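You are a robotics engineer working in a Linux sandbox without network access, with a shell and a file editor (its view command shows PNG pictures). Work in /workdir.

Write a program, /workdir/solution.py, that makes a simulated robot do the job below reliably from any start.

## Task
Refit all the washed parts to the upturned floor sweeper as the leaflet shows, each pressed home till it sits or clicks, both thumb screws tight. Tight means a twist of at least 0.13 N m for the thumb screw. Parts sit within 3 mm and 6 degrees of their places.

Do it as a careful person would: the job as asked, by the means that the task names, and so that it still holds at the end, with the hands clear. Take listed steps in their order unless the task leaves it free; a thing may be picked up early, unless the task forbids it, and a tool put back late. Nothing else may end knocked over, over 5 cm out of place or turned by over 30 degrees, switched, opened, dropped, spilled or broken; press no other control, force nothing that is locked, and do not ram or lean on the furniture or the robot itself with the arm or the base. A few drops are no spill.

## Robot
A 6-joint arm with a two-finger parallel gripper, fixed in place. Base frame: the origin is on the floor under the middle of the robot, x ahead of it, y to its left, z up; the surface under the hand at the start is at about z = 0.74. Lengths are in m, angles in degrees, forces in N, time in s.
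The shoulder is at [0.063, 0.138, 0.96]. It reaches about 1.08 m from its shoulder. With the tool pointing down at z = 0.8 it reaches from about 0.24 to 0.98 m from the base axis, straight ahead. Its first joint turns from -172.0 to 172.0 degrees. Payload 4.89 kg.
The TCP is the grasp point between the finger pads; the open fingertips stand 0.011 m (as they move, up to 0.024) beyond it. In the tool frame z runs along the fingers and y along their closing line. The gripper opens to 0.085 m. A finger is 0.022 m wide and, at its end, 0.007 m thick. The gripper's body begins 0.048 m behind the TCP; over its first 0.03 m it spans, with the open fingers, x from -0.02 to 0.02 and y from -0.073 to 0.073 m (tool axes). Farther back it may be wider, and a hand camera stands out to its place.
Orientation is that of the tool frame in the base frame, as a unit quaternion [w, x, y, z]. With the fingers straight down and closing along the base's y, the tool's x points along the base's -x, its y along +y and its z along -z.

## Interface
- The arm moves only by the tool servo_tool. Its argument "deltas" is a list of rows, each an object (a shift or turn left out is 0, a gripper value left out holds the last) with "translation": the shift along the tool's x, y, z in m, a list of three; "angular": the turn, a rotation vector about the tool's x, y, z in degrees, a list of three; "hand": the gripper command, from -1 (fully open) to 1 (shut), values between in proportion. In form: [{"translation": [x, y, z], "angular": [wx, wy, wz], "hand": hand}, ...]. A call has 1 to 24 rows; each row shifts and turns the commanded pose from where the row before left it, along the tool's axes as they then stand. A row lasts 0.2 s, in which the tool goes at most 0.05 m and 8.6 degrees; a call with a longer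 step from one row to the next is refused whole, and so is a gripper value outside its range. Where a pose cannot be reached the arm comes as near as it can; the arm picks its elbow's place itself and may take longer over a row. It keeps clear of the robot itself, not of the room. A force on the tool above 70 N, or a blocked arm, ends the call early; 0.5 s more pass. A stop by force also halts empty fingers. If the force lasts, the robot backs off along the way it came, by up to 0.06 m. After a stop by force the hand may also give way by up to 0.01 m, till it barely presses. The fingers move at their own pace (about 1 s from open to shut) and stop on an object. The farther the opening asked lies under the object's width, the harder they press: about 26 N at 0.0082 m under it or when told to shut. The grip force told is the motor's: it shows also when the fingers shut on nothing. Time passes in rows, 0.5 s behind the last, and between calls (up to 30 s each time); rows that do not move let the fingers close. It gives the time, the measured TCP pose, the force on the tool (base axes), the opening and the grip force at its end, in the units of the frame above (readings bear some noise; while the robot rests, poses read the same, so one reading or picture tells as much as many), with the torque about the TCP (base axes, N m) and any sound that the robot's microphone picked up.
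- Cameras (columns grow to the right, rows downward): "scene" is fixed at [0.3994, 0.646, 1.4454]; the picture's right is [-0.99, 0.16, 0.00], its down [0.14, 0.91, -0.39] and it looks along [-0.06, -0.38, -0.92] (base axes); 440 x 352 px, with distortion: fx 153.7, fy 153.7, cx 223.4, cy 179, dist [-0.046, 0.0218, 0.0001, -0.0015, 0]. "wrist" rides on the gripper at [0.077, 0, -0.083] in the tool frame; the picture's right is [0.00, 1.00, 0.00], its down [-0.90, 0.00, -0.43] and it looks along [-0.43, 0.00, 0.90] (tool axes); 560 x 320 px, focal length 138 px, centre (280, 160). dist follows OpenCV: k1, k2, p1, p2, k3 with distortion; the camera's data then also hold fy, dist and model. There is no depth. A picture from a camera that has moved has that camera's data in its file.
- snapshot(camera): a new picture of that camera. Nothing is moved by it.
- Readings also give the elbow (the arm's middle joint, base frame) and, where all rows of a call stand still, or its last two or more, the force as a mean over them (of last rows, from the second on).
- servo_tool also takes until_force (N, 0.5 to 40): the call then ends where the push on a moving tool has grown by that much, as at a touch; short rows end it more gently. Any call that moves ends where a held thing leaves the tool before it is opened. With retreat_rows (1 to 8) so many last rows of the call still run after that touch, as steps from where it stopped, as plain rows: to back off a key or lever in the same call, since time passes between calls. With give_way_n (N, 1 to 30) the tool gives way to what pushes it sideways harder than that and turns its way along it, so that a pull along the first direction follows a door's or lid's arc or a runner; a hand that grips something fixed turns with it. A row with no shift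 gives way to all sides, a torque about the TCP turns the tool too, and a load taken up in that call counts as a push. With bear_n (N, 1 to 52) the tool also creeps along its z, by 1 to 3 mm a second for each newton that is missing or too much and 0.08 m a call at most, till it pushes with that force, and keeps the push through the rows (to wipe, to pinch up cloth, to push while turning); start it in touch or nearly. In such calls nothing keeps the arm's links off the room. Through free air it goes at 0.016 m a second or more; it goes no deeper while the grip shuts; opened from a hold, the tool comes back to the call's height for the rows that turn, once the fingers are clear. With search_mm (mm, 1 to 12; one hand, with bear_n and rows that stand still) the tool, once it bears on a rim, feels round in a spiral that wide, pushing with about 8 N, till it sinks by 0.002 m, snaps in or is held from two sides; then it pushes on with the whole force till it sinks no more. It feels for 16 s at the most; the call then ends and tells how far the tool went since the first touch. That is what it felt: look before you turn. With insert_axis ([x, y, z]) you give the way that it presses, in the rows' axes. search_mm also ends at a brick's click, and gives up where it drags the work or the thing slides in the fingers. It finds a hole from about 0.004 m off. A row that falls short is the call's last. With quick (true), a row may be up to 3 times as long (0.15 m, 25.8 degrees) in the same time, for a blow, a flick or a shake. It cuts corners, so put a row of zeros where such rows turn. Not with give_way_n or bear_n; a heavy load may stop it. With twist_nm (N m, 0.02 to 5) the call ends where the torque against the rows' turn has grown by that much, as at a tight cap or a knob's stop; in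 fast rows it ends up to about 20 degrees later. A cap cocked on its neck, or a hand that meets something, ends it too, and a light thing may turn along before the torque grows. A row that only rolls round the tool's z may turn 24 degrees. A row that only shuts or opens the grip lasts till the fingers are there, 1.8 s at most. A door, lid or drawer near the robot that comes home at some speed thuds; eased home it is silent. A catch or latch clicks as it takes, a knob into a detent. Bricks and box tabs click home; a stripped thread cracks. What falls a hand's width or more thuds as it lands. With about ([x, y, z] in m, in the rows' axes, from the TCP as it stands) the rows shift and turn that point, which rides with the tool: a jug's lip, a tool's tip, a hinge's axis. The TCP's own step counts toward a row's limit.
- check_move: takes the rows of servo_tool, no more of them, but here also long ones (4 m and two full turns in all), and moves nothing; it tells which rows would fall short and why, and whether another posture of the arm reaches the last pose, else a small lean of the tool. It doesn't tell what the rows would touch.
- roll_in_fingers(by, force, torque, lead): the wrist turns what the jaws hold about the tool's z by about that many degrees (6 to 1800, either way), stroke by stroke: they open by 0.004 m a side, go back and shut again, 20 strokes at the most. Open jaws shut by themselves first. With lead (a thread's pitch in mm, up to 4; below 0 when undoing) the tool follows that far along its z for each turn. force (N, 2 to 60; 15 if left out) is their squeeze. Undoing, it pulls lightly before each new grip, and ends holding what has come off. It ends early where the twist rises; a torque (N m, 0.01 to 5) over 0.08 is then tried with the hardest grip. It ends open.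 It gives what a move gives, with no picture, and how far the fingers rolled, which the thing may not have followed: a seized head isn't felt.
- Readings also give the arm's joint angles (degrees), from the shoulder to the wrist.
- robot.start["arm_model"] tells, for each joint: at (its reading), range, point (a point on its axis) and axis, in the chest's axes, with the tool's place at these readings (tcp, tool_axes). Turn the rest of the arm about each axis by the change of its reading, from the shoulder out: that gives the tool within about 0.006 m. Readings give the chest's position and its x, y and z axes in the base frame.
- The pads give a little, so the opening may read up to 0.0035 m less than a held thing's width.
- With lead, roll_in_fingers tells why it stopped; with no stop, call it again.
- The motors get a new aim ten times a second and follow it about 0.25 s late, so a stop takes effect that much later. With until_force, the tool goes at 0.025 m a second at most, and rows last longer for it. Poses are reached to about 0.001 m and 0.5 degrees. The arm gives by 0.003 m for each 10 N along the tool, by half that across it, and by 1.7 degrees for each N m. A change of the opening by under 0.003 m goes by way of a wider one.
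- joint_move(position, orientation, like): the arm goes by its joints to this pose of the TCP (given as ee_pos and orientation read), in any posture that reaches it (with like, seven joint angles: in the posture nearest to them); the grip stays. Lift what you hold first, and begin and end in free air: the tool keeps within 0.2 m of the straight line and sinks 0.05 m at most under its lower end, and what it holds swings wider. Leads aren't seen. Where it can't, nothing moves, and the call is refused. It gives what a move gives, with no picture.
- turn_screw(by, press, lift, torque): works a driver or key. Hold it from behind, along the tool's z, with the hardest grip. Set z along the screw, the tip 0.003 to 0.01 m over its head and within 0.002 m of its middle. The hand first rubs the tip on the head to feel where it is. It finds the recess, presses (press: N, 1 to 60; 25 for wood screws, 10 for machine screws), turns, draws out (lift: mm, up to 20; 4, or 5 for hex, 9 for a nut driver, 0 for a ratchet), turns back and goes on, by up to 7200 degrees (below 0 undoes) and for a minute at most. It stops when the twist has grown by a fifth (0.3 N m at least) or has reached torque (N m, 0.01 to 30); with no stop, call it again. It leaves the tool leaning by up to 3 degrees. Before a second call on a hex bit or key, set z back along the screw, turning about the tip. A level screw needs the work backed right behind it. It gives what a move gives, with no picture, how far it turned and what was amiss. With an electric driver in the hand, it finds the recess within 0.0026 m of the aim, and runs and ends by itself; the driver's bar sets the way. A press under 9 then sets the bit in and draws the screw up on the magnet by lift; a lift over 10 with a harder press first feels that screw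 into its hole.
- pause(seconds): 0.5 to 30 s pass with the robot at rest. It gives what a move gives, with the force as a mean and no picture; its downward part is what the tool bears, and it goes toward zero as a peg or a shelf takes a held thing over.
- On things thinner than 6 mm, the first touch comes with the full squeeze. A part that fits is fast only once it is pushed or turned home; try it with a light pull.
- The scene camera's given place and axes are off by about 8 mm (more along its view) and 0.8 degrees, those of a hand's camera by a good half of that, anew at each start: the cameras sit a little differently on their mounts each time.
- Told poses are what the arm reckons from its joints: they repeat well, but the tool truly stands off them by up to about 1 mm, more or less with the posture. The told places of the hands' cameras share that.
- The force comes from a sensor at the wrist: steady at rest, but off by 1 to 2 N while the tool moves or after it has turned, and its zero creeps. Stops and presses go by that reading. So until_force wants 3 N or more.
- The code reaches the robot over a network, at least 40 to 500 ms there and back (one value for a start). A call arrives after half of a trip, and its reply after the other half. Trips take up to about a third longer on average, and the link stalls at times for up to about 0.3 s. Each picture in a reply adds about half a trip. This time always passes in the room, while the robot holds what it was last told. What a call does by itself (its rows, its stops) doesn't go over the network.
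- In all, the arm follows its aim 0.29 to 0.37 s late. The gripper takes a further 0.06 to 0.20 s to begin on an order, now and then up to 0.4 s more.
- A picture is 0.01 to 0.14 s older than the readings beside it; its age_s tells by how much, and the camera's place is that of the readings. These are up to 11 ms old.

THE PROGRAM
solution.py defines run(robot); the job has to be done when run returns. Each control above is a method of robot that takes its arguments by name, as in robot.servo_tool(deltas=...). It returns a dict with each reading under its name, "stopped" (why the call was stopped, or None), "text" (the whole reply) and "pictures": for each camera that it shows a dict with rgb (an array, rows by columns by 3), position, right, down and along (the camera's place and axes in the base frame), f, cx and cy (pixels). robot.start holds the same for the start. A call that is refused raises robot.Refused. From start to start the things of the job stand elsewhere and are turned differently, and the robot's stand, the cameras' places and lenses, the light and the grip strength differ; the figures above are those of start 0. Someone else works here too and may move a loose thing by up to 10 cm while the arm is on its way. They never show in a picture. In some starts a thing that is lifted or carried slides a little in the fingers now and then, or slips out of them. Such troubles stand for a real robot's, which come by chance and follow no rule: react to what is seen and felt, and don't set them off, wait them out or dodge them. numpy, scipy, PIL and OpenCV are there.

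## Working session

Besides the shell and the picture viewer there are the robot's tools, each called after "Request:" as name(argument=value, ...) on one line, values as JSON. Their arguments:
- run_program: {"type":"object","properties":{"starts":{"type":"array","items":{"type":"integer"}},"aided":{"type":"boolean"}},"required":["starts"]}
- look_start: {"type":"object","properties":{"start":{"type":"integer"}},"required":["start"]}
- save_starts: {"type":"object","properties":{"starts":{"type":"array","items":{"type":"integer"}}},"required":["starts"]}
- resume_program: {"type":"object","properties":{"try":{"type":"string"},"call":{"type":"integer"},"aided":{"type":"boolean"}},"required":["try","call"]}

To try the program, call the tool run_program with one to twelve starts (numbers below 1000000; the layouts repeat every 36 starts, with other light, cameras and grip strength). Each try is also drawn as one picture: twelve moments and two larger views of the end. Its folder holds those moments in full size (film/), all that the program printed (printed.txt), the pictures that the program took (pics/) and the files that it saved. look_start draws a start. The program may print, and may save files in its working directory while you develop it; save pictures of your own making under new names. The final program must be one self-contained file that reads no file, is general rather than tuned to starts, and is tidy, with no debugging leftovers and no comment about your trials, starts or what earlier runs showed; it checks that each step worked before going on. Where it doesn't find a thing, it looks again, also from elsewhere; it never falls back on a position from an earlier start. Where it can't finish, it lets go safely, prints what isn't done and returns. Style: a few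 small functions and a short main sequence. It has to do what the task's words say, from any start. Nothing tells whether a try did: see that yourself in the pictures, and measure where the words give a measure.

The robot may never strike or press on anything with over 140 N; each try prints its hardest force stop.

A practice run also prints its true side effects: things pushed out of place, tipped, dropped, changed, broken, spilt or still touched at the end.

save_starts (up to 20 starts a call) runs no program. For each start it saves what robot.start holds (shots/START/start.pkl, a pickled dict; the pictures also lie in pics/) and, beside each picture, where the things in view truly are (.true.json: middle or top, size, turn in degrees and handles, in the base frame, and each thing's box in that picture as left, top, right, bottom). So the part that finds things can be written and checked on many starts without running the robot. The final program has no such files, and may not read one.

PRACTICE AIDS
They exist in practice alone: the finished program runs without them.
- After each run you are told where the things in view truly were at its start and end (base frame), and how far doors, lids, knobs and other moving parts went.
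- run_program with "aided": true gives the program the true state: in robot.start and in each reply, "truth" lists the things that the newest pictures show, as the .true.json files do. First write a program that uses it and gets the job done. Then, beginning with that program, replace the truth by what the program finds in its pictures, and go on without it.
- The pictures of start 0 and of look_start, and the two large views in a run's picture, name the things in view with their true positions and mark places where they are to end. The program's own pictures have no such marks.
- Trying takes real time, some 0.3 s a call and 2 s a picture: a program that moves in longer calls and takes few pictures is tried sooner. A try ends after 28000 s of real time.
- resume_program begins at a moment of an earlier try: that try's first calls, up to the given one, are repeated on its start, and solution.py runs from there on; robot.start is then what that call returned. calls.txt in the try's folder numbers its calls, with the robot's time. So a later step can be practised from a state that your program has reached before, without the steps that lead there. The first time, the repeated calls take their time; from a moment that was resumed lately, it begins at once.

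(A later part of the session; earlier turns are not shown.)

Request:
run_program(starts=[3,4,9,11,13,15,16,18,20,23,30,44], aided=true)

```text
start 3: the program ran to its end; ended at 57 s after 28 calls; force stops 0; side effects: none; picture: runs/009_start3/film.png
truly, at the start (base frame, m): floor sweeper body middle [0.434, 0.494, 0.776], turned -44.0 degrees; roller bearing middle [0.073, 0.78, 0.754], turned -120.0 degrees; roller bearing middle [0.34, 0.757, 0.754], turned 108.0 degrees; brush roller middle [0.15, 0.651, 0.762], turned -44.0 degrees; battery pack middle [0.42, 0.912, 0.758], turned 147.0 degrees; battery cover middle [0.236, 0.665, 0.747], turned -48.0 degrees; pleated filter middle [0.908, 0.225, 0.757], turned 4.0 degrees; pleated filter middle [0.2, 0.884, 0.757], turned -14.0 degrees; wheel unit middle [0.74, 0.317, 0.769], turned -32.0 degrees; corner brush middle [0.255, 0.792, 0.751], turned -52.0 degrees; thumb screw middle [0.125, 0.545, 0.756], turned 116.0 degrees; wheel unit middle [0.668, 0.405, 0.769], turned -44.0 degrees; corner brush middle [0.866, 0.481, 0.751], turned 140.0 degrees; thumb screw middle [0.213, 0.454, 0.756], turned -130.0 degrees; roller guard middle [0.534, 0.208, 0.753], turned -51.0 degrees; wiper strip middle [0.671, 0.197, 0.753], turned -47.0 degrees
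truly, at the end (base frame, m): floor sweeper body middle [0.434, 0.494, 0.776], turned -44.0 degrees; roller bearing middle [0.073, 0.78, 0.754], turned -120.0 degrees; roller bearing middle [0.34, 0.757, 0.754], turned 108.0 degrees; brush roller middle [0.15, 0.651, 0.762], turned -44.0 degrees; battery pack middle [0.42, 0.912, 0.758], turned 147.0 degrees; battery cover middle [0.236, 0.665, 0.747], turned -48.0 degrees; pleated filter middle [0.908, 0.225, 0.757], turned 4.0 degrees; pleated filter middle [0.2, 0.884, 0.757], turned -14.0 degrees; wheel unit middle [0.74, 0.317, 0.769], turned -32.0 degrees; corner brush middle [0.255, 0.792, 0.751], turned -52.0 degrees; thumb screw middle [0.125, 0.545, 0.756], turned 116.0 degrees; wheel unit middle [0.668, 0.405, 0.769], turned -44.0 degrees; corner brush middle [0.866, 0.481, 0.751], turned 140.0 degrees; thumb screw middle [0.213, 0.454, 0.756], turned -130.0 degrees; roller guard middle [0.534, 0.208, 0.753], turned -51.0 degrees; wiper strip middle [0.671, 0.197, 0.753], turned -47.0 degrees
[0.88, 0.88]0.76 0.97 [436.1  494.85 802.4    0.01   0.01 -43.38] 0.54 [563.22 667.15 -43.94]

start 4: the program ran to its end; ended at 60 s after 28 calls; force stops 0; side effects: none; picture: runs/009_start4/film.png
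truly, at the start (base frame, m): floor sweeper body middle [0.446, 0.343, 0.776], turned -43.0 degrees; roller bearing middle [0.273, 0.459, 0.754], turned -124.0 degrees; roller bearing middle [0.343, 0.665, 0.754], turned 29.0 degrees; brush roller middle [0.175, 0.463, 0.762], turned -49.0 degrees; battery pack middle [0.381, 0.59, 0.758], turned -33.0 degrees; battery cover middle [0.35, 0.758, 0.747], turned -138.0 degrees; pleated filter middle [0.739, 0.139, 0.757], turned 131.0 degrees; pleated filter middle [0.233, 0.677, 0.757], turned 171.0 degrees; wheel unit middle [0.713, 0.077, 0.769], turned 45.0 degrees; corner brush middle [0.27, 0.559, 0.751], turned -28.0 degrees; thumb screw middle [0.312, 0.479, 0.756], turned 26.0 degrees; wheel unit middle [0.724, 0.283, 0.769], turned -154.0 degrees; corner brush middle [0.801, -0.002, 0.751], turned -56.0 degrees; thumb screw middle [0.337, 0.185, 0.756], turned 78.0 degrees; roller guard middle [0.54, 0.036, 0.753], turned -45.0 degrees; wiper strip middle [0.605, 0.093, 0.753], turned 143.0 degrees
truly, at the end (base frame, m): floor sweeper body middle [0.446, 0.343, 0.776], turned -43.0 degrees; roller bearing middle [0.273, 0.459, 0.754], turned -124.0 degrees; roller bearing middle [0.343, 0.665, 0.754], turned 29.0 degrees; brush roller middle [0.175, 0.463, 0.762], turned -49.0 degrees; battery pack middle [0.381, 0.59, 0.758], turned -33.0 degrees; battery cover middle [0.35, 0.758, 0.747], turned -138.0 degrees; pleated filter middle [0.739, 0.139, 0.757], turned 131.0 degrees; pleated filter middle [0.233, 0.677, 0.757], turned 171.0 degrees; wheel unit middle [0.713, 0.077, 0.769], turned 45.0 degrees; corner brush middle [0.27, 0.559, 0.751], turned -28.0 degrees; thumb screw middle [0.312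, 0.479, 0.756], turned 26.0 degrees; wheel unit middle [0.724, 0.283, 0.769], turned -154.0 degrees; thumb screw middle [0.337, 0.185, 0.756], turned 78.0 degrees; roller guard middle [0.54, 0.036, 0.753], turned -45.0 degrees; wiper strip middle [0.605, 0.093, 0.753], turned 143.0 degrees; front caster middle [0.113, 0.748, 0.761], turned 171.0 degrees
[0.67, 0.74]0.74 0.73 [447.54 343.2  802.09  -0.39   0.17 -43.47] 0.57 [566.22 515.96 -44.64]

start 9: the program ran to its end; ended at 54 s after 28 calls; force stops 0; side effects: none; picture: runs/009_start9/film.png
truly, at the start (base frame, m): floor sweeper body middle [0.438, 0.411, 0.776], turned -44.0 degrees; roller bearing middle [0.263, 0.782, 0.754], turned -32.0 degrees; roller bearing middle [0.257, 0.719, 0.754], turned 3.0 degrees; brush roller middle [0.164, 0.56, 0.762], turned -45.0 degrees; battery pack middle [0.363, 0.736, 0.758], turned -12.0 degrees; battery cover middle [0.247, 0.594, 0.747], turned -54.0 degrees; pleated filter middle [0.704, 0.126, 0.757], turned -57.0 degrees; pleated filter middle [0.064, 0.7, 0.757], turned -76.0 degrees; wheel unit middle [0.714, 0.018, 0.769], turned 62.0 degrees; corner brush middle [0.162, 0.748, 0.751], turned 67.0 degrees; thumb screw middle [0.074, 0.538, 0.756], turned 42.0 degrees; wheel unit middle [0.768, 0.374, 0.769], turned -41.0 degrees; corner brush middle [0.859, 0.313, 0.751], turned 174.0 degrees; thumb screw middle [0.232, 0.353, 0.756], turned -60.0 degrees; roller guard middle [0.549, 0.127, 0.753], turned -47.0 degrees; wiper strip middle [0.604, 0.252, 0.753], turned -34.0 degrees
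truly, at the end (base frame, m): floor sweeper body middle [0.438, 0.411, 0.776], turned -44.0 degrees; roller bearing middle [0.263, 0.782, 0.754], turned -32.0 degrees; roller bearing middle [0.257, 0.719, 0.754], turned 3.0 degrees; brush roller middle [0.164, 0.56, 0.762], turned -45.0 degrees; battery pack middle [0.363, 0.736, 0.758], turned -12.0 degrees; battery cover middle [0.247, 0.594, 0.747], turned -54.0 degrees; pleated filter middle [0.704, 0.126, 0.757], turned -57.0 degrees; pleated filter middle [0.064, 0.7, 0.757], turned -76.0 degrees; wheel unit middle [0.714, 0.018, 0.769], turned 62.0 degrees; corner brush middle [0.162, 0.748, 0.751], turned 67.0 degrees; thumb screw middle [0.074, 0.538, 0.756], turned 42.0 degrees; wheel unit middle [0.768, 0.374, 0.769], turned -41.0 degrees; corner brush middle [0.859, 0.313, 0.751], turned 174.0 degrees; thumb screw middle [0.232, 0.353, 0.756], turned -60.0 degrees; roller guard middle [0.549, 0.127, 0.753], turned -47.0 degrees; wiper strip middle [0.604, 0.252, 0.753], turned -34.0 degrees
[0.72, 0.72]0.73 0.98 [437.95 412.15 802.23  -0.09  -0.04 -44.12] 0.46 [575.35 559.4  -42.64]

start 11: the program ran to its end; ended at 67 s after 28 calls; force stops 0; side effects: none; picture: runs/009_start11/film.png
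truly, at the start (base frame, m): floor sweeper body middle [0.466, 0.381, 0.776], turned -45.0 degrees; roller bearing middle [0.042, 0.625, 0.754], turned -110.0 degrees; roller bearing middle [0.367, 0.888, 0.754], turned -135.0 degrees; brush roller middle [0.191, 0.533, 0.762], turned -44.0 degrees; battery pack middle [0.404, 0.787, 0.758], turned 79.0 degrees; battery cover middle [0.301, 0.556, 0.747], turned -44.0 degrees; pleated filter middle [0.724, 0.102, 0.757], turned 138.0 degrees; pleated filter middle [0.258, 0.76, 0.757], turned -13.0 degrees; wheel unit middle [0.684, 0.318, 0.769], turned 148.0 degrees; corner brush middle [0.333, 0.682, 0.751], turned 122.0 degrees; thumb screw middle [0.236, 0.687, 0.756], turned 95.0 degrees; wheel unit middle [0.793, 0.228, 0.769], turned 137.0 degrees; corner brush middle [0.838, 0.319, 0.751], turned -37.0 degrees; thumb screw middle [0.263, 0.358, 0.756], turned 134.0 degrees; roller guard middle [0.576, 0.085, 0.753], turned -41.0 degrees; wiper strip middle [0.619, 0.15, 0.753], turned -48.0 degrees
truly, at the end (base frame, m): floor sweeper body middle [0.466, 0.381, 0.776], turned -45.0 degrees; roller bearing middle [0.042, 0.625, 0.754], turned -110.0 degrees; roller bearing middle [0.367, 0.888, 0.754], turned -135.0 degrees; brush roller middle [0.191, 0.533, 0.762], turned -44.0 degrees; battery pack middle [0.404, 0.787, 0.758], turned 79.0 degrees; battery cover middle [0.301, 0.556, 0.747], turned -44.0 degrees; pleated filter middle [0.724, 0.102, 0.757], turned 138.0 degrees; pleated filter middle [0.258, 0.76, 0.757], turned -13.0 degrees; wheel unit middle [0.684, 0.318, 0.769], turned 148.0 degrees; corner brush middle [0.333, 0.682, 0.751], turned 122.0 degrees; thumb screw middle [0.236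, 0.687, 0.756], turned 95.0 degrees; wheel unit middle [0.793, 0.228, 0.769], turned 137.0 degrees; corner brush middle [0.838, 0.319, 0.751], turned -37.0 degrees; thumb screw middle [0.263, 0.358, 0.756], turned 134.0 degrees; roller guard middle [0.576, 0.085, 0.753], turned -41.0 degrees; wiper strip middle [0.619, 0.15, 0.753], turned -48.0 degrees
[0.87, 0.87]0.74 0.98 [467.01 381.11 801.98  -0.13   0.06 -44.87] 0.56 [581.55 595.31 -54.4 ]

start 13: the program ran to its end; ended at 59 s after 28 calls; force stops 0; side effects: none; picture: runs/009_start13/film.png
truly, at the start (base frame, m): floor sweeper body middle [0.324, 0.393, 0.776], turned 46.0 degrees; roller bearing middle [0.292, 0.662, 0.754], turned -61.0 degrees; roller bearing middle [0.231, 0.664, 0.754], turned 79.0 degrees; brush roller middle [0.082, 0.555, 0.762], turned -47.0 degrees; battery pack middle [0.241, 0.773, 0.758], turned 121.0 degrees; battery cover middle [0.169, 0.583, 0.747], turned -42.0 degrees; pleated filter middle [0.713, 0.089, 0.757], turned -110.0 degrees; pleated filter middle [0.026, 0.758, 0.757], turned 147.0 degrees; wheel unit middle [0.664, 0.394, 0.769], turned -23.0 degrees; corner brush middle [0.109, 0.717, 0.751], turned -22.0 degrees; thumb screw middle [0.261, 0.905, 0.756], turned 132.0 degrees; wheel unit middle [0.526, 0.279, 0.769], turned -100.0 degrees; corner brush middle [0.717, 0.21, 0.751], turned -134.0 degrees; thumb screw middle [-0.052, 0.709, 0.756], turned 27.0 degrees; roller guard middle [0.501, 0.114, 0.753], turned -40.0 degrees; wiper strip middle [0.505, 0.208, 0.753], turned -45.0 degrees
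truly, at the end (base frame, m): floor sweeper body middle [0.324, 0.393, 0.776], turned 46.0 degrees; roller bearing middle [0.292, 0.662, 0.754], turned -61.0 degrees; roller bearing middle [0.231, 0.664, 0.754], turned 79.0 degrees; brush roller middle [0.082, 0.555, 0.762], turned -47.0 degrees; battery pack middle [0.241, 0.773, 0.758], turned 121.0 degrees; battery cover middle [0.169, 0.583, 0.747], turned -42.0 degrees; pleated filter middle [0.713, 0.089, 0.757], turned -110.0 degrees; pleated filter middle [0.026, 0.758, 0.757], turned 147.0 degrees; wheel unit middle [0.664, 0.394, 0.769], turned -23.0 degrees; corner brush middle [0.109, 0.717, 0.751], turned -22.0 degrees; thumb screw middle [0.261, 0.905, 0.756], turned 132.0 degrees; wheel unit middle [0.526, 0.279, 0.769], turned -100.0 degrees; corner brush middle [0.717, 0.21, 0.751], turned -134.0 degrees; thumb screw middle [-0.052, 0.709, 0.756], turned 27.0 degrees; roller guard middle [0.501, 0.114, 0.753], turned -40.0 degrees; wiper strip middle [0.505, 0.208, 0.753], turned -45.0 degrees
[0.88, 0.43]0.79 0.98 [322.95 395.57 802.67  -0.02  -0.11  46.04] 0.58 [492.88 584.14 -40.86]

start 15: the program ran to its end; ended at 65 s after 28 calls; force stops 0; side effects: none; picture: runs/009_start15/film.png
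truly, at the start (base frame, m): floor sweeper body middle [0.472, 0.347, 0.776], turned 130.0 degrees; roller bearing middle [0.403, 0.759, 0.754], turned 154.0 degrees; roller bearing middle [0.352, 0.687, 0.754], turned 101.0 degrees; brush roller middle [0.199, 0.525, 0.762], turned -45.0 degrees; battery pack middle [0.255, 0.684, 0.758], turned -5.0 degrees; battery cover middle [0.337, 0.583, 0.747], turned 139.0 degrees; pleated filter middle [0.7, 0.17, 0.757], turned -35.0 degrees; pleated filter middle [0.396, 0.637, 0.757], turned -43.0 degrees; wheel unit middle [0.77, 0.351, 0.769], turned -41.0 degrees; corner brush middle [0.342, 0.8, 0.751], turned -94.0 degrees; thumb screw middle [0.171, 0.421, 0.756], turned 147.0 degrees; wheel unit middle [0.881, 0.469, 0.769], turned -55.0 degrees; corner brush middle [0.792, 0.008, 0.751], turned 34.0 degrees; thumb screw middle [0.041, 0.656, 0.756], turned 157.0 degrees; roller guard middle [0.602, 0.047, 0.753], turned 122.0 degrees; wiper strip middle [0.668, 0.272, 0.753], turned 44.0 degrees
truly, at the end (base frame, m): floor sweeper body middle [0.472, 0.347, 0.776], turned 130.0 degrees; roller bearing middle [0.403, 0.759, 0.754], turned 154.0 degrees; roller bearing middle [0.352, 0.687, 0.754], turned 101.0 degrees; brush roller middle [0.199, 0.525, 0.762], turned -45.0 degrees; battery pack middle [0.255, 0.684, 0.758], turned -5.0 degrees; battery cover middle [0.337, 0.583, 0.747], turned 139.0 degrees; pleated filter middle [0.7, 0.17, 0.757], turned -35.0 degrees; pleated filter middle [0.396, 0.637, 0.757], turned -43.0 degrees; wheel unit middle [0.77, 0.351, 0.769], turned -41.0 degrees; corner brush middle [0.342, 0.8, 0.751], turned -94.0 degrees; thumb screw middle [0.171, 0.421, 0.756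], turned 147.0 degrees; corner brush middle [0.792, 0.008, 0.751], turned 34.0 degrees; thumb screw middle [0.041, 0.656, 0.756], turned 157.0 degrees; roller guard middle [0.602, 0.047, 0.753], turned 122.0 degrees; wiper strip middle [0.668, 0.272, 0.753], turned 44.0 degrees; front caster middle [0.208, 0.8, 0.761], turned 131.0 degrees
[0.79, 0.8]0.77 0.99 [470.66 347.04 802.67   0.04   0.06 130.28] 0.49 [553.04 574.1  -47.63]

start 16: the program ran to its end; ended at 57 s after 28 calls; force stops 0; side effects: none; picture: runs/009_start16/film.png
truly, at the start (base frame, m): floor sweeper body middle [0.555, 0.003, 0.776], turned -87.0 degrees; roller bearing middle [0.705, 0.2, 0.754], turned 122.0 degrees; roller bearing middle [0.441, 0.435, 0.754], turned -71.0 degrees; brush roller middle [0.556, 0.219, 0.76], turned 176.0 degrees; battery pack middle [0.865, 0.356, 0.758], turned 3.0 degrees; battery cover middle [0.721, 0.283, 0.747], turned 180.0 degrees; pleated filter middle [0.816, -0.455, 0.757], turned -87.0 degrees; pleated filter middle [0.656, 0.443, 0.757], turned 173.0 degrees; wheel unit middle [0.657, -0.214, 0.769], turned 25.0 degrees; corner brush middle [0.595, 0.309, 0.751], turned -85.0 degrees; thumb screw middle [0.548, 0.376, 0.756], turned -56.0 degrees; wheel unit middle [0.683, -0.3, 0.769], turned -105.0 degrees; corner brush middle [0.632, -0.412, 0.751], turned -85.0 degrees; thumb screw middle [0.529, 0.291, 0.756], turned 145.0 degrees; roller guard middle [0.43, -0.329, 0.753], turned -91.0 degrees; wiper strip middle [0.502, -0.271, 0.753], turned -80.0 degrees
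truly, at the end (base frame, m): floor sweeper body middle [0.555, 0.003, 0.776], turned -87.0 degrees; roller bearing middle [0.705, 0.2, 0.754], turned 122.0 degrees; roller bearing middle [0.441, 0.435, 0.754], turned -71.0 degrees; brush roller middle [0.556, 0.219, 0.76], turned 176.0 degrees; battery pack middle [0.865, 0.356, 0.758], turned 3.0 degrees; battery cover middle [0.721, 0.283, 0.747], turned 180.0 degrees; pleated filter middle [0.816, -0.455, 0.757], turned -87.0 degrees; pleated filter middle [0.656, 0.443, 0.757], turned 173.0 degrees; wheel unit middle [0.657, -0.214, 0.769], turned 25.0 degrees; corner brush middle [0.595, 0.309, 0.751], turned -85.0 degrees; thumb screw middle [0.548, 0.376, 0.756], turned -56.0 degrees; wheel unit middle [0.683, -0.3, 0.769], turned -105.0 degrees; corner brush middle [0.632, -0.412, 0.751], turned -85.0 degrees; thumb screw middle [0.529, 0.291, 0.756], turned 145.0 degrees; roller guard middle [0.43, -0.329, 0.753], turned -91.0 degrees; wiper strip middle [0.502, -0.271, 0.753], turned -80.0 degrees
[0.8, 0.77]0.76 0.99 [555.22   2.31 802.29  -0.09  -0.02 -86.69] 0.55 [775.   -35.49 -84.34]

start 18: the program ran to its end; ended at 59 s after 28 calls; force stops 0; side effects: none; picture: runs/009_start18/film.png
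truly, at the start (base frame, m): floor sweeper body middle [0.424, 0.455, 0.776], turned 45.0 degrees; roller bearing middle [0.201, 0.831, 0.754], turned -20.0 degrees; roller bearing middle [0.251, 0.925, 0.754], turned -22.0 degrees; brush roller middle [0.149, 0.618, 0.762], turned -50.0 degrees; battery pack middle [0.307, 0.84, 0.758], turned 111.0 degrees; battery cover middle [0.216, 0.662, 0.747], turned -44.0 degrees; pleated filter middle [0.714, 0.384, 0.757], turned -50.0 degrees; pleated filter middle [0.096, 0.78, 0.757], turned -169.0 degrees; wheel unit middle [0.803, 0.466, 0.769], turned 165.0 degrees; corner brush middle [0.447, 0.912, 0.751], turned 161.0 degrees; thumb screw middle [-0.018, 0.716, 0.756], turned 68.0 degrees; wheel unit middle [0.657, 0.424, 0.769], turned -45.0 degrees; corner brush middle [0.812, 0.364, 0.751], turned -131.0 degrees; thumb screw middle [0.315, 0.649, 0.756], turned 20.0 degrees; roller guard middle [0.581, 0.197, 0.753], turned 148.0 degrees; wiper strip middle [0.788, 0.127, 0.753], turned 150.0 degrees
truly, at the end (base frame, m): floor sweeper body middle [0.424, 0.455, 0.776], turned 45.0 degrees; roller bearing middle [0.201, 0.831, 0.754], turned -20.0 degrees; roller bearing middle [0.251, 0.925, 0.754], turned -22.0 degrees; brush roller middle [0.149, 0.618, 0.762], turned -50.0 degrees; battery pack middle [0.307, 0.84, 0.758], turned 111.0 degrees; battery cover middle [0.216, 0.662, 0.747], turned -44.0 degrees; pleated filter middle [0.714, 0.384, 0.757], turned -50.0 degrees; pleated filter middle [0.096, 0.78, 0.757], turned -169.0 degrees; wheel unit middle [0.803, 0.466, 0.769], turned 165.0 degrees; corner brush middle [0.447, 0.912, 0.751], turned 161.0 degrees; thumb screw middle [-0.018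, 0.716, 0.756], turned 68.0 degrees; wheel unit middle [0.657, 0.424, 0.769], turned -45.0 degrees; corner brush middle [0.812, 0.364, 0.751], turned -131.0 degrees; thumb screw middle [0.315, 0.649, 0.756], turned 20.0 degrees; roller guard middle [0.581, 0.197, 0.753], turned 148.0 degrees; wiper strip middle [0.788, 0.127, 0.753], turned 150.0 degrees
[0.89, 0.42]0.78 0.93 [423.28 457.51 802.9   -0.14  -0.15  44.85] 0.54 [584.62 611.55 -37.59]

start 20: the program ran to its end; ended at 59 s after 28 calls; force stops 0; side effects: none; picture: runs/009_start20/film.png
truly, at the start (base frame, m): floor sweeper body middle [0.368, 0.475, 0.776], turned -41.0 degrees; roller bearing middle [0.346, 0.961, 0.754], turned -171.0 degrees; roller bearing middle [0.215, 0.839, 0.754], turned 173.0 degrees; brush roller middle [0.13, 0.976, 0.757], turned 74.0 degrees; battery pack middle [0.298, 0.717, 0.758], turned -43.0 degrees; battery cover middle [0.154, 0.678, 0.747], turned -48.0 degrees; pleated filter middle [0.587, 0.345, 0.757], turned -101.0 degrees; pleated filter middle [0.048, 0.796, 0.757], turned -49.0 degrees; wheel unit middle [0.8, 0.248, 0.769], turned 46.0 degrees; corner brush middle [0.156, 0.806, 0.751], turned -44.0 degrees; thumb screw middle [-0.02, 0.776, 0.756], turned 16.0 degrees; wheel unit middle [0.582, 0.08, 0.769], turned 160.0 degrees; corner brush middle [0.676, 0.409, 0.751], turned 78.0 degrees; thumb screw middle [0.089, 0.507, 0.756], turned -64.0 degrees; roller guard middle [0.478, 0.186, 0.753], turned -48.0 degrees; wiper strip middle [0.533, 0.266, 0.753], turned -37.0 degrees
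truly, at the end (base frame, m): floor sweeper body middle [0.368, 0.475, 0.776], turned -41.0 degrees; roller bearing middle [0.346, 0.961, 0.754], turned -171.0 degrees; roller bearing middle [0.215, 0.839, 0.754], turned 173.0 degrees; brush roller middle [0.13, 0.976, 0.757], turned 74.0 degrees; battery pack middle [0.298, 0.717, 0.758], turned -43.0 degrees; battery cover middle [0.154, 0.678, 0.747], turned -48.0 degrees; pleated filter middle [0.587, 0.345, 0.757], turned -101.0 degrees; pleated filter middle [0.048, 0.796, 0.757], turned -49.0 degrees; wheel unit middle [0.8, 0.248, 0.769], turned 46.0 degrees; corner brush middle [0.156, 0.806, 0.751], turned -44.0 degrees; thumb screw middle [-0.02, 0.776, 0.756], turned 16.0 degrees; wheel unit middle [0.582, 0.08, 0.769], turned 160.0 degrees; corner brush middle [0.676, 0.409, 0.751], turned 78.0 degrees; thumb screw middle [0.089, 0.507, 0.756], turned -64.0 degrees; roller guard middle [0.478, 0.186, 0.753], turned -48.0 degrees; wiper strip middle [0.533, 0.266, 0.753], turned -37.0 degrees
[0.5, 0.71]0.71 0.97 [367.99 475.68 802.16  -0.14   0.04 -41.43] 0.61 [480.23 678.97 -51.29]

start 23: the program ran to its end; ended at 53 s after 28 calls; force stops 0; side effects: none; picture: runs/009_start23/film.png
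truly, at the start (base frame, m): floor sweeper body middle [0.475, 0.526, 0.776], turned -44.0 degrees; roller bearing middle [0.438, 0.754, 0.754], turned -1.0 degrees; roller bearing middle [0.187, 0.945, 0.754], turned 175.0 degrees; brush roller middle [0.199, 0.666, 0.762], turned -45.0 degrees; battery pack middle [0.29, 0.822, 0.758], turned 157.0 degrees; battery cover middle [0.291, 0.711, 0.747], turned -37.0 degrees; pleated filter middle [0.787, 0.472, 0.757], turned 23.0 degrees; pleated filter middle [0.091, 0.761, 0.757], turned 57.0 degrees; wheel unit middle [0.711, 0.259, 0.769], turned 134.0 degrees; corner brush middle [0.343, 0.98, 0.751], turned 99.0 degrees; thumb screw middle [0.12, 0.614, 0.756], turned 118.0 degrees; wheel unit middle [0.747, 0.372, 0.769], turned -169.0 degrees; roller guard middle [0.613, 0.202, 0.753], turned -41.0 degrees; wiper strip middle [0.607, 0.315, 0.753], turned -56.0 degrees; front caster middle [0.126, 0.872, 0.761], turned 23.0 degrees; dust cup middle [0.648, 0.365, 0.762], turned -45.0 degrees
truly, at the end (base frame, m): floor sweeper body middle [0.475, 0.526, 0.776], turned -44.0 degrees; roller bearing middle [0.438, 0.754, 0.754], turned -1.0 degrees; brush roller middle [0.199, 0.666, 0.762], turned -45.0 degrees; battery pack middle [0.29, 0.822, 0.758], turned 157.0 degrees; battery cover middle [0.291, 0.711, 0.747], turned -37.0 degrees; pleated filter middle [0.787, 0.472, 0.757], turned 23.0 degrees; pleated filter middle [0.091, 0.761, 0.757], turned 57.0 degrees; wheel unit middle [0.711, 0.259, 0.769], turned 134.0 degrees; corner brush middle [0.343, 0.98, 0.751], turned 99.0 degrees; thumb screw middle [0.12, 0.614, 0.756], turned 118.0 degrees; wheel unit middle [0.747, 0.372, 0.769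], turned -169.0 degrees; corner brush middle [0.899, 0.377, 0.751], turned -18.0 degrees; thumb screw middle [0.206, 0.819, 0.756], turned -154.0 degrees; roller guard middle [0.613, 0.202, 0.753], turned -41.0 degrees; wiper strip middle [0.607, 0.315, 0.753], turned -56.0 degrees; front caster middle [0.126, 0.872, 0.761], turned 23.0 degrees
[0.76, 0.43]0.77 0.98 [475.94 526.51 802.13  -0.05   0.18 -43.96] 0.53 [537.77 753.83 -42.27]

start 30: the program ran to its end; ended at 60 s after 28 calls; force stops 0; side effects: none; picture: runs/009_start30/film.png
truly, at the start (base frame, m): floor sweeper body middle [0.505, 0.419, 0.776], turned -48.0 degrees; roller bearing middle [0.469, 0.724, 0.754], turned -156.0 degrees; roller bearing middle [0.413, 0.864, 0.754], turned -59.0 degrees; brush roller middle [0.069, 0.672, 0.757], turned 88.0 degrees; battery pack middle [0.192, 0.76, 0.758], turned 89.0 degrees; battery cover middle [0.314, 0.603, 0.747], turned -49.0 degrees; pleated filter middle [0.873, 0.334, 0.757], turned 32.0 degrees; pleated filter middle [0.395, 0.638, 0.757], turned -148.0 degrees; wheel unit middle [0.607, 0.213, 0.769], turned 33.0 degrees; corner brush middle [0.362, 0.734, 0.751], turned -73.0 degrees; thumb screw middle [0.312, 0.889, 0.756], turned -70.0 degrees; wheel unit middle [0.775, 0.191, 0.769], turned 135.0 degrees; corner brush middle [0.952, 0.408, 0.751], turned 6.0 degrees; thumb screw middle [0.25, 0.618, 0.752], turned -88.0 degrees; roller guard middle [0.775, 0.019, 0.753], turned 117.0 degrees; wiper strip middle [0.598, 0.138, 0.753], turned -45.0 degrees
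truly, at the end (base frame, m): floor sweeper body middle [0.505, 0.419, 0.776], turned -48.0 degrees; roller bearing middle [0.469, 0.724, 0.754], turned -156.0 degrees; brush roller middle [0.069, 0.672, 0.757], turned 88.0 degrees; battery pack middle [0.192, 0.76, 0.758], turned 89.0 degrees; battery cover middle [0.314, 0.603, 0.747], turned -49.0 degrees; pleated filter middle [0.873, 0.334, 0.757], turned 32.0 degrees; pleated filter middle [0.395, 0.638, 0.757], turned -148.0 degrees; wheel unit middle [0.607, 0.213, 0.769], turned 33.0 degrees; wheel unit middle [0.775, 0.191, 0.769], turned 135.0 degrees; corner brush middle [0.952, 0.408, 0.751], turned 6.0 degrees; thumb screw middle [0.25, 0.618, 0.752], turned -88.0 degrees; roller guard middle [0.775, 0.019, 0.753], turned 117.0 degrees; wiper strip middle [0.598, 0.138, 0.753], turned -45.0 degrees; front caster middle [0.51, 0.763, 0.761], turned 114.0 degrees; dust cup middle [0.709, 0.285, 0.762], turned 148.0 degrees; dust cup lid middle [0.886, 0.113, 0.746], turned 119.0 degrees
[0.83, 0.86]0.73 0.98 [504.68 419.84 801.44  -0.19  -0.04 -47.33] 0.47 [661.55 546.84 -42.24]

start 44: the program ran to its end; ended at 66 s after 28 calls; force stops 0; side effects: none; picture: runs/009_start44/film.png
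truly, at the start (base frame, m): floor sweeper body middle [0.486, 0.522, 0.776], turned -44.0 degrees; roller bearing middle [0.203, 0.902, 0.754], turned 174.0 degrees; roller bearing middle [0.418, 0.788, 0.754], turned -99.0 degrees; brush roller middle [0.112, 0.909, 0.757], turned 45.0 degrees; battery pack middle [0.343, 0.763, 0.758], turned 174.0 degrees; battery cover middle [0.27, 0.715, 0.747], turned -37.0 degrees; pleated filter middle [0.728, 0.118, 0.757], turned -176.0 degrees; pleated filter middle [0.171, 0.797, 0.757], turned -73.0 degrees; wheel unit middle [0.875, 0.308, 0.769], turned 156.0 degrees; corner brush middle [0.323, 0.888, 0.751], turned -21.0 degrees; thumb screw middle [0.142, 0.722, 0.76], turned 17.0 degrees; wheel unit middle [0.718, 0.443, 0.769], turned -58.0 degrees; corner brush middle [0.805, 0.38, 0.751], turned 26.0 degrees; thumb screw middle [0.27, 0.651, 0.752], turned 51.0 degrees; roller guard middle [0.597, 0.201, 0.753], turned -42.0 degrees; wiper strip middle [0.602, 0.305, 0.753], turned -53.0 degrees
truly, at the end (base frame, m): floor sweeper body middle [0.486, 0.522, 0.776], turned -44.0 degrees; roller bearing middle [0.203, 0.902, 0.754], turned 174.0 degrees; roller bearing middle [0.418, 0.788, 0.754], turned -99.0 degrees; brush roller middle [0.112, 0.909, 0.757], turned 45.0 degrees; battery pack middle [0.343, 0.763, 0.758], turned 174.0 degrees; battery cover middle [0.27, 0.715, 0.747], turned -37.0 degrees; pleated filter middle [0.171, 0.797, 0.757], turned -73.0 degrees; wheel unit middle [0.875, 0.308, 0.769], turned 156.0 degrees; corner brush middle [0.323, 0.888, 0.751], turned -21.0 degrees; thumb screw middle [0.142, 0.722, 0.76], turned 17.0 degrees; wheel unit middle [0.718, 0.443,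 0.769], turned -58.0 degrees; corner brush middle [0.805, 0.38, 0.751], turned 26.0 degrees; thumb screw middle [0.27, 0.651, 0.752], turned 51.0 degrees; roller guard middle [0.597, 0.201, 0.753], turned -42.0 degrees; wiper strip middle [0.602, 0.305, 0.753], turned -53.0 degrees; front caster middle [0.409, 0.97, 0.761], turned -48.0 degrees
[0.91, 0.45]0.75 0.98 [487.58 522.27 803.4   -0.01  -0.12 -44.2 ] 0.52 [630.57 674.19 -45.22]
```

```bash
cd /workdir; ls; cat build.sh; wc -l src/*.py dev/*.py
```

```text
build.sh
dev
pics
runs
shots
solution.py
src
start0
tmp
#!/bin/bash
# usage: build.sh [extra dev files]
cd /workdir; python3 - "$@" <<'P'
import glob,sys
open('solution.py','w').write('\n\n\n'.join(open(f).read().strip('\n') for f in sorted(glob.glob('src/*.py'))+sys.argv[1:])+'\n')
P
python3 -c "import ast;ast.parse(open('/workdir/solution.py').read())"
   17 src/00_head.py
  118 src/10_geometry.py
   39 src/20_models.py
  149 src/30_vision.py
   82 src/40_arm.py
   34 dev/base0.py
   44 dev/bodycal.py
   63 dev/mfit.py
   38 dev/sfm.py
   40 dev/survey.py
   15 dev/t1.py
   21 dev/vw.py
  660 total
```

```bash
cd /workdir; cat src/00_head.py src/10_geometry.py src/20_models.py
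```

```text
"""Refit the washed parts to the upturned floor sweeper, in the leaflet's order.

Lengths are in mm, angles in degrees, forces in N; poses are 4 x 4 matrices in the base frame.
"""
from functools import lru_cache
from itertools import product

import cv2
import numpy as np
from scipy.optimize import least_squares
from scipy.spatial.transform import Rotation

FAR = 1e6
SIDES = (-1, 1)
COLOURS = ['wood', 'black', 'white', 'red', 'orange', 'yellow', 'green', 'teal', 'blue']
TABLE_Z = 740.0
PLATE = 62.0  # height of the sweeper's upturned plate over the table
# ---------------------------------------------------------------- poses

def pose(x=0.0, y=0.0, z=0.0, rx=0.0, ry=0.0, rz=0.0):
    """A 4 x 4 pose from a shift (mm) and a rotation vector (degrees)."""
    T = np.eye(4)
    T[:3, :3] = cv2.Rodrigues(np.radians([rx, ry, rz], dtype=float))[0]
    T[:3, 3] = x, y, z
    return T


def inv(T):
    return np.linalg.inv(T)


def apply(T, points):
    return np.asarray(points, float) @ T[:3, :3].T + T[:3, 3]


def turn_of(T):
    return Rotation.from_matrix(T[:3, :3]).as_rotvec(degrees=True)


def yaw_of(T):
    return np.degrees(np.arctan2(T[1, 0], T[0, 0]))


def wrap(angle, period=360.0):
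    return (angle + period / 2) % period - period / 2


def norm(v):
    return np.linalg.norm(v, axis=-1)


def unit(v):
    return v / np.maximum(norm(v), 1e-12)[..., None]


# ---------------------------------------------------------------- shapes

def prism(outline, lo, hi, colour, axis=2):
    """A convex outline drawn out along an axis: (near face, far face, colour)."""
    ends = [np.insert(np.array(outline, float), axis, at, axis=1) for at in (lo, hi)]
    return ends[0], ends[1], colour


def box(w, d, lo, hi, colour, x=0.0, y=0.0):
    return prism([(x + i * w / 2, y + j * d / 2) for i, j in ((1, 1), (-1, 1), (-1, -1), (1, -1))], lo, hi, colour)


def block(w, d, lo, hi, cut, colour):
    """A box with its upright edges cut off."""
    half = [(w / 2, cut - d / 2), (w / 2, d / 2 - cut), (w / 2 - cut, d / 2), (cut - w / 2, d / 2)]
    return prism(half + [(-x, -y) for x, y in half], lo, hi, colour)


def arc(radius, a=0.0, b=0.0, half=False):
    t = np.linspace(0, np.pi, 13) if half else np.linspace(0, 2 * np.pi, 24 if radius < 50 else 96, endpoint=False)
    return np.c_[a + radius * np.cos(t), b + radius * np.sin(t)]


def moved(T, solid):
    return apply(T, solid[0]), apply(T, solid[1]), solid[2]


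class Shape:
    """A union of coloured prisms, with points spread along its edges."""

    def __init__(self, *solids, spacing=2.0):
        self.solids = [np.vstack(s[:2]) for s in solids]
        self.corners = np.vstack(self.solids)
        self.colours = np.array([COLOURS.index(s[2]) for s in solids])
        planes, self.first, edges = [], [], []
        for near, far, _ in solids:
            up = unit(far[0] - near[0])
            sides = unit(np.cross(np.roll(near, -1, 0) - near, up))
            sides *= np.sign(sides[0] @ (near[0] - near.mean(0)))
            self.first.append(len(planes))
            planes += [(*n, n @ p) for n, p in [(-up, near[0]), (up, far[0]), *zip(sides, near)]]
            for i, side in enumerate(sides):
                j = (i + 1) % len(sides)
                for a, b, other in ((near[i], near[j], -up), (far[i], far[j], up), (near[i], far[i], sides[i - 1])):
                    count = max(1, int(norm(b - a) / spacing) - 1)
                    edges += [(a + (b - a) * (k + 1) / (count + 1), unit(b - a), side, other) for k in range(count)]
        self.planes = np.array(planes)
        self.points, self.tangents, self.face_a, self.face_b = np.array(edges).transpose(1, 0, 2)

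    def cast(self, T, rays):
        """Depth and colour at which camera rays meet the shape, whose pose before the camera is T."""
        normals = self.planes[:, :3] @ T[:3, :3].T
        slope = rays @ normals.T + 1e-12
        depth = (self.planes[:, 3] + normals @ T[:3, 3]) / slope
        enter = np.maximum.reduceat(np.where(slope < 0, depth, 0), self.first, axis=1)
        leave = np.minimum.reduceat(np.where(slope > 0, depth, FAR), self.first, axis=1)
        hit = np.where(enter < leave, enter, FAR)
        return hit.min(1), np.where(hit.min(1) < FAR, self.colours[hit.argmin(1)], -1)

    def distance(self, T, points):
        """A lower bound for each point's distance from the shape at pose T; below 0 inside."""
        over = apply(inv(T), points) @ self.planes[:, :3].T - self.planes[:, 3]
        return np.maximum.reduceat(over, self.first, axis=1).min(1)


def tip_depth(opening):
    """How far the fingertips stand beyond the TCP at this opening."""
    return np.sqrt(57.15 ** 2 - (opening / 2 - 5.4) ** 2) - 32.8


@lru_cache(maxsize=None)
def hand_shape(opening):
    tip, half = tip_depth(opening), opening / 2
    solids = [box(76, 150, -90, -46, 'black')]
    for s in (-1, 1):
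        link = [(half - 1, tip - 15), (half + 15, tip - 15), (half + 35, tip - 38), (75, -70), (0, -70), (half - 2, tip - 44)]
        solids += [box(23, 8, tip - 38, tip + 0.5, 'black', y=s * (half + 3.5)),
                   prism([(s * y, z) for y, z in link[:3] + link[5:]], -13, 13, 'black', 0),
                   prism([(s * y, z) for y, z in link[2:]], -20, 20, 'black', 0)]
    return Shape(*solids, spacing=FAR)
# ---------------------------------------------------------------- the things of the job

POCKETS = [(111, 51, 0, 101), (119, 13, 0, 62), (178.3, 60, 0, 15), (32, 76, 118, 15), (32, 76, -118, 15),
           (69, 38, 0, -63), (31, 31, 0, -122), (6, 6, 64, -63), (6, 6, -64, -63)]
SWEEPER = Shape(prism(arc(148.6), -PLATE, 0, 'white'),
                *[box(w, d, 0, 0.01, 'black', x, y) for w, d, x, y in POCKETS], spacing=3.0)
TRAY = Shape(box(200, 88, 0, 20, 'white', y=-19.5), box(136, 48, 20, 20.01, 'black'),
             *[box(6, 6, 20, 20.01, 'black', s * 50, -48) for s in SIDES])
LEAFLET = Shape(prism([(-3, 0), (150, 264), (150, 0)], -210, 210, 'white', 0))
LEAFLET_PICTURES = [(u, v, 31) for u in (-161, -80, 0, 81, 161) for v in (128, 216)] + [
    (-161, 43, 31), (-40, 49, 40), (120, 45, 34)]

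SHAPES = {
    'bearing': Shape(box(16, 28, 0, 14, 'yellow'), *[
        prism([(s * 14, 14), (s * 14, 28), (s * 7.5, 28), (s * 4.5, 24), (s * 4.5, 14)], -8, 8, 'yellow', 0)
        for s in SIDES], spacing=1.5),
    'roller': Shape(prism(arc(15.3), -62, 62, 'orange', 0), prism(arc(4), -86, 86, 'white', 0),
                    *[prism(arc(17), s * 62, s * 66, 'orange', 0) for s in SIDES]),
    'guard': Shape(*[solid for s in SIDES for solid in (
        box(192, 14.5, 8, 12, 'black', y=s * 28.75), box(27, 43, 8, 12, 'black', x=s * 82.5),
        box(177, 8, 0, 8, 'black', y=s * 25.5), box(19.5, 43, 0, 8, 'black', x=s * 78.75),
        box(12, 24, 12, 26, 'orange', x=s * 82))], spacing=3.0),
    'wiper': Shape(box(118, 12, 0, 9, 'white'), box(114, 4, 9, 26, 'white')),
    'cup': Shape(box(104, 44, 0, 3, 'teal'), box(3, 44, 3, 30, 'teal'), *[solid for s in SIDES for solid in (
        box(110, 3, 0, 44, 'teal', y=s * 23.5), box(3, 44, 0, 44, 'teal', x=s * 53.5))], spacing=3.0),
    'battery': Shape(block(68, 37, 0, 37, 2.5, 'green'), box(56, 26, 37, 37.01, 'white')),
    'filter': Shape(box(48.6, 42, 0, 19, 'yellow'), box(42.6, 36, 19, 19.01, 'white'), box(12, 18, 19.01, 35, 'yellow')),
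    'lid': Shape(box(110, 50, 5, 13, 'teal'), box(103, 43, 0, 5, 'teal')),
    'cover': Shape(box(76, 45, 0, 15, 'black'), *[solid for s in SIDES for solid in (
        box(36, 22, 0, 4, 'black', x=s * 56), prism(arc(4, s * 64), 4, 4.01, 'wood'))]),
    'screw': Shape(prism(arc(12.2), 20, 32, 'red'), prism(arc(2.5)[::3], 0, 20, 'wood')),
    'caster': Shape(block(30, 30, 0, 25, 1.6, 'white'), prism(arc(12.2, 0, 30), -7, 7, 'black', 0),
                    prism(arc(7.4, 0, 30), -7.2, 7.2, 'white', 0), spacing=1.5),
    'wheel': Shape(box(31, 75, 0, 30, 'blue'), prism(arc(28, 0, 30, True), -9, 9, 'black', 0),
                   prism(arc(18.4, 0, 30, True), -9.2, 9.2, 'white', 0)),
    'brush': Shape(prism(arc(11), 0, 16, 'green'), *[
        moved(pose(rz=a) @ pose(z=7.3, ry=-22), solid) for a in (30, 150, 270) for solid in (
            box(12, 4, -2, 2, 'green', x=15), prism([(21, -1.8), (37, -3.5), (37, 3.5), (21, 1.8)], -0.6, 0.6, 'black'))]),
}
```

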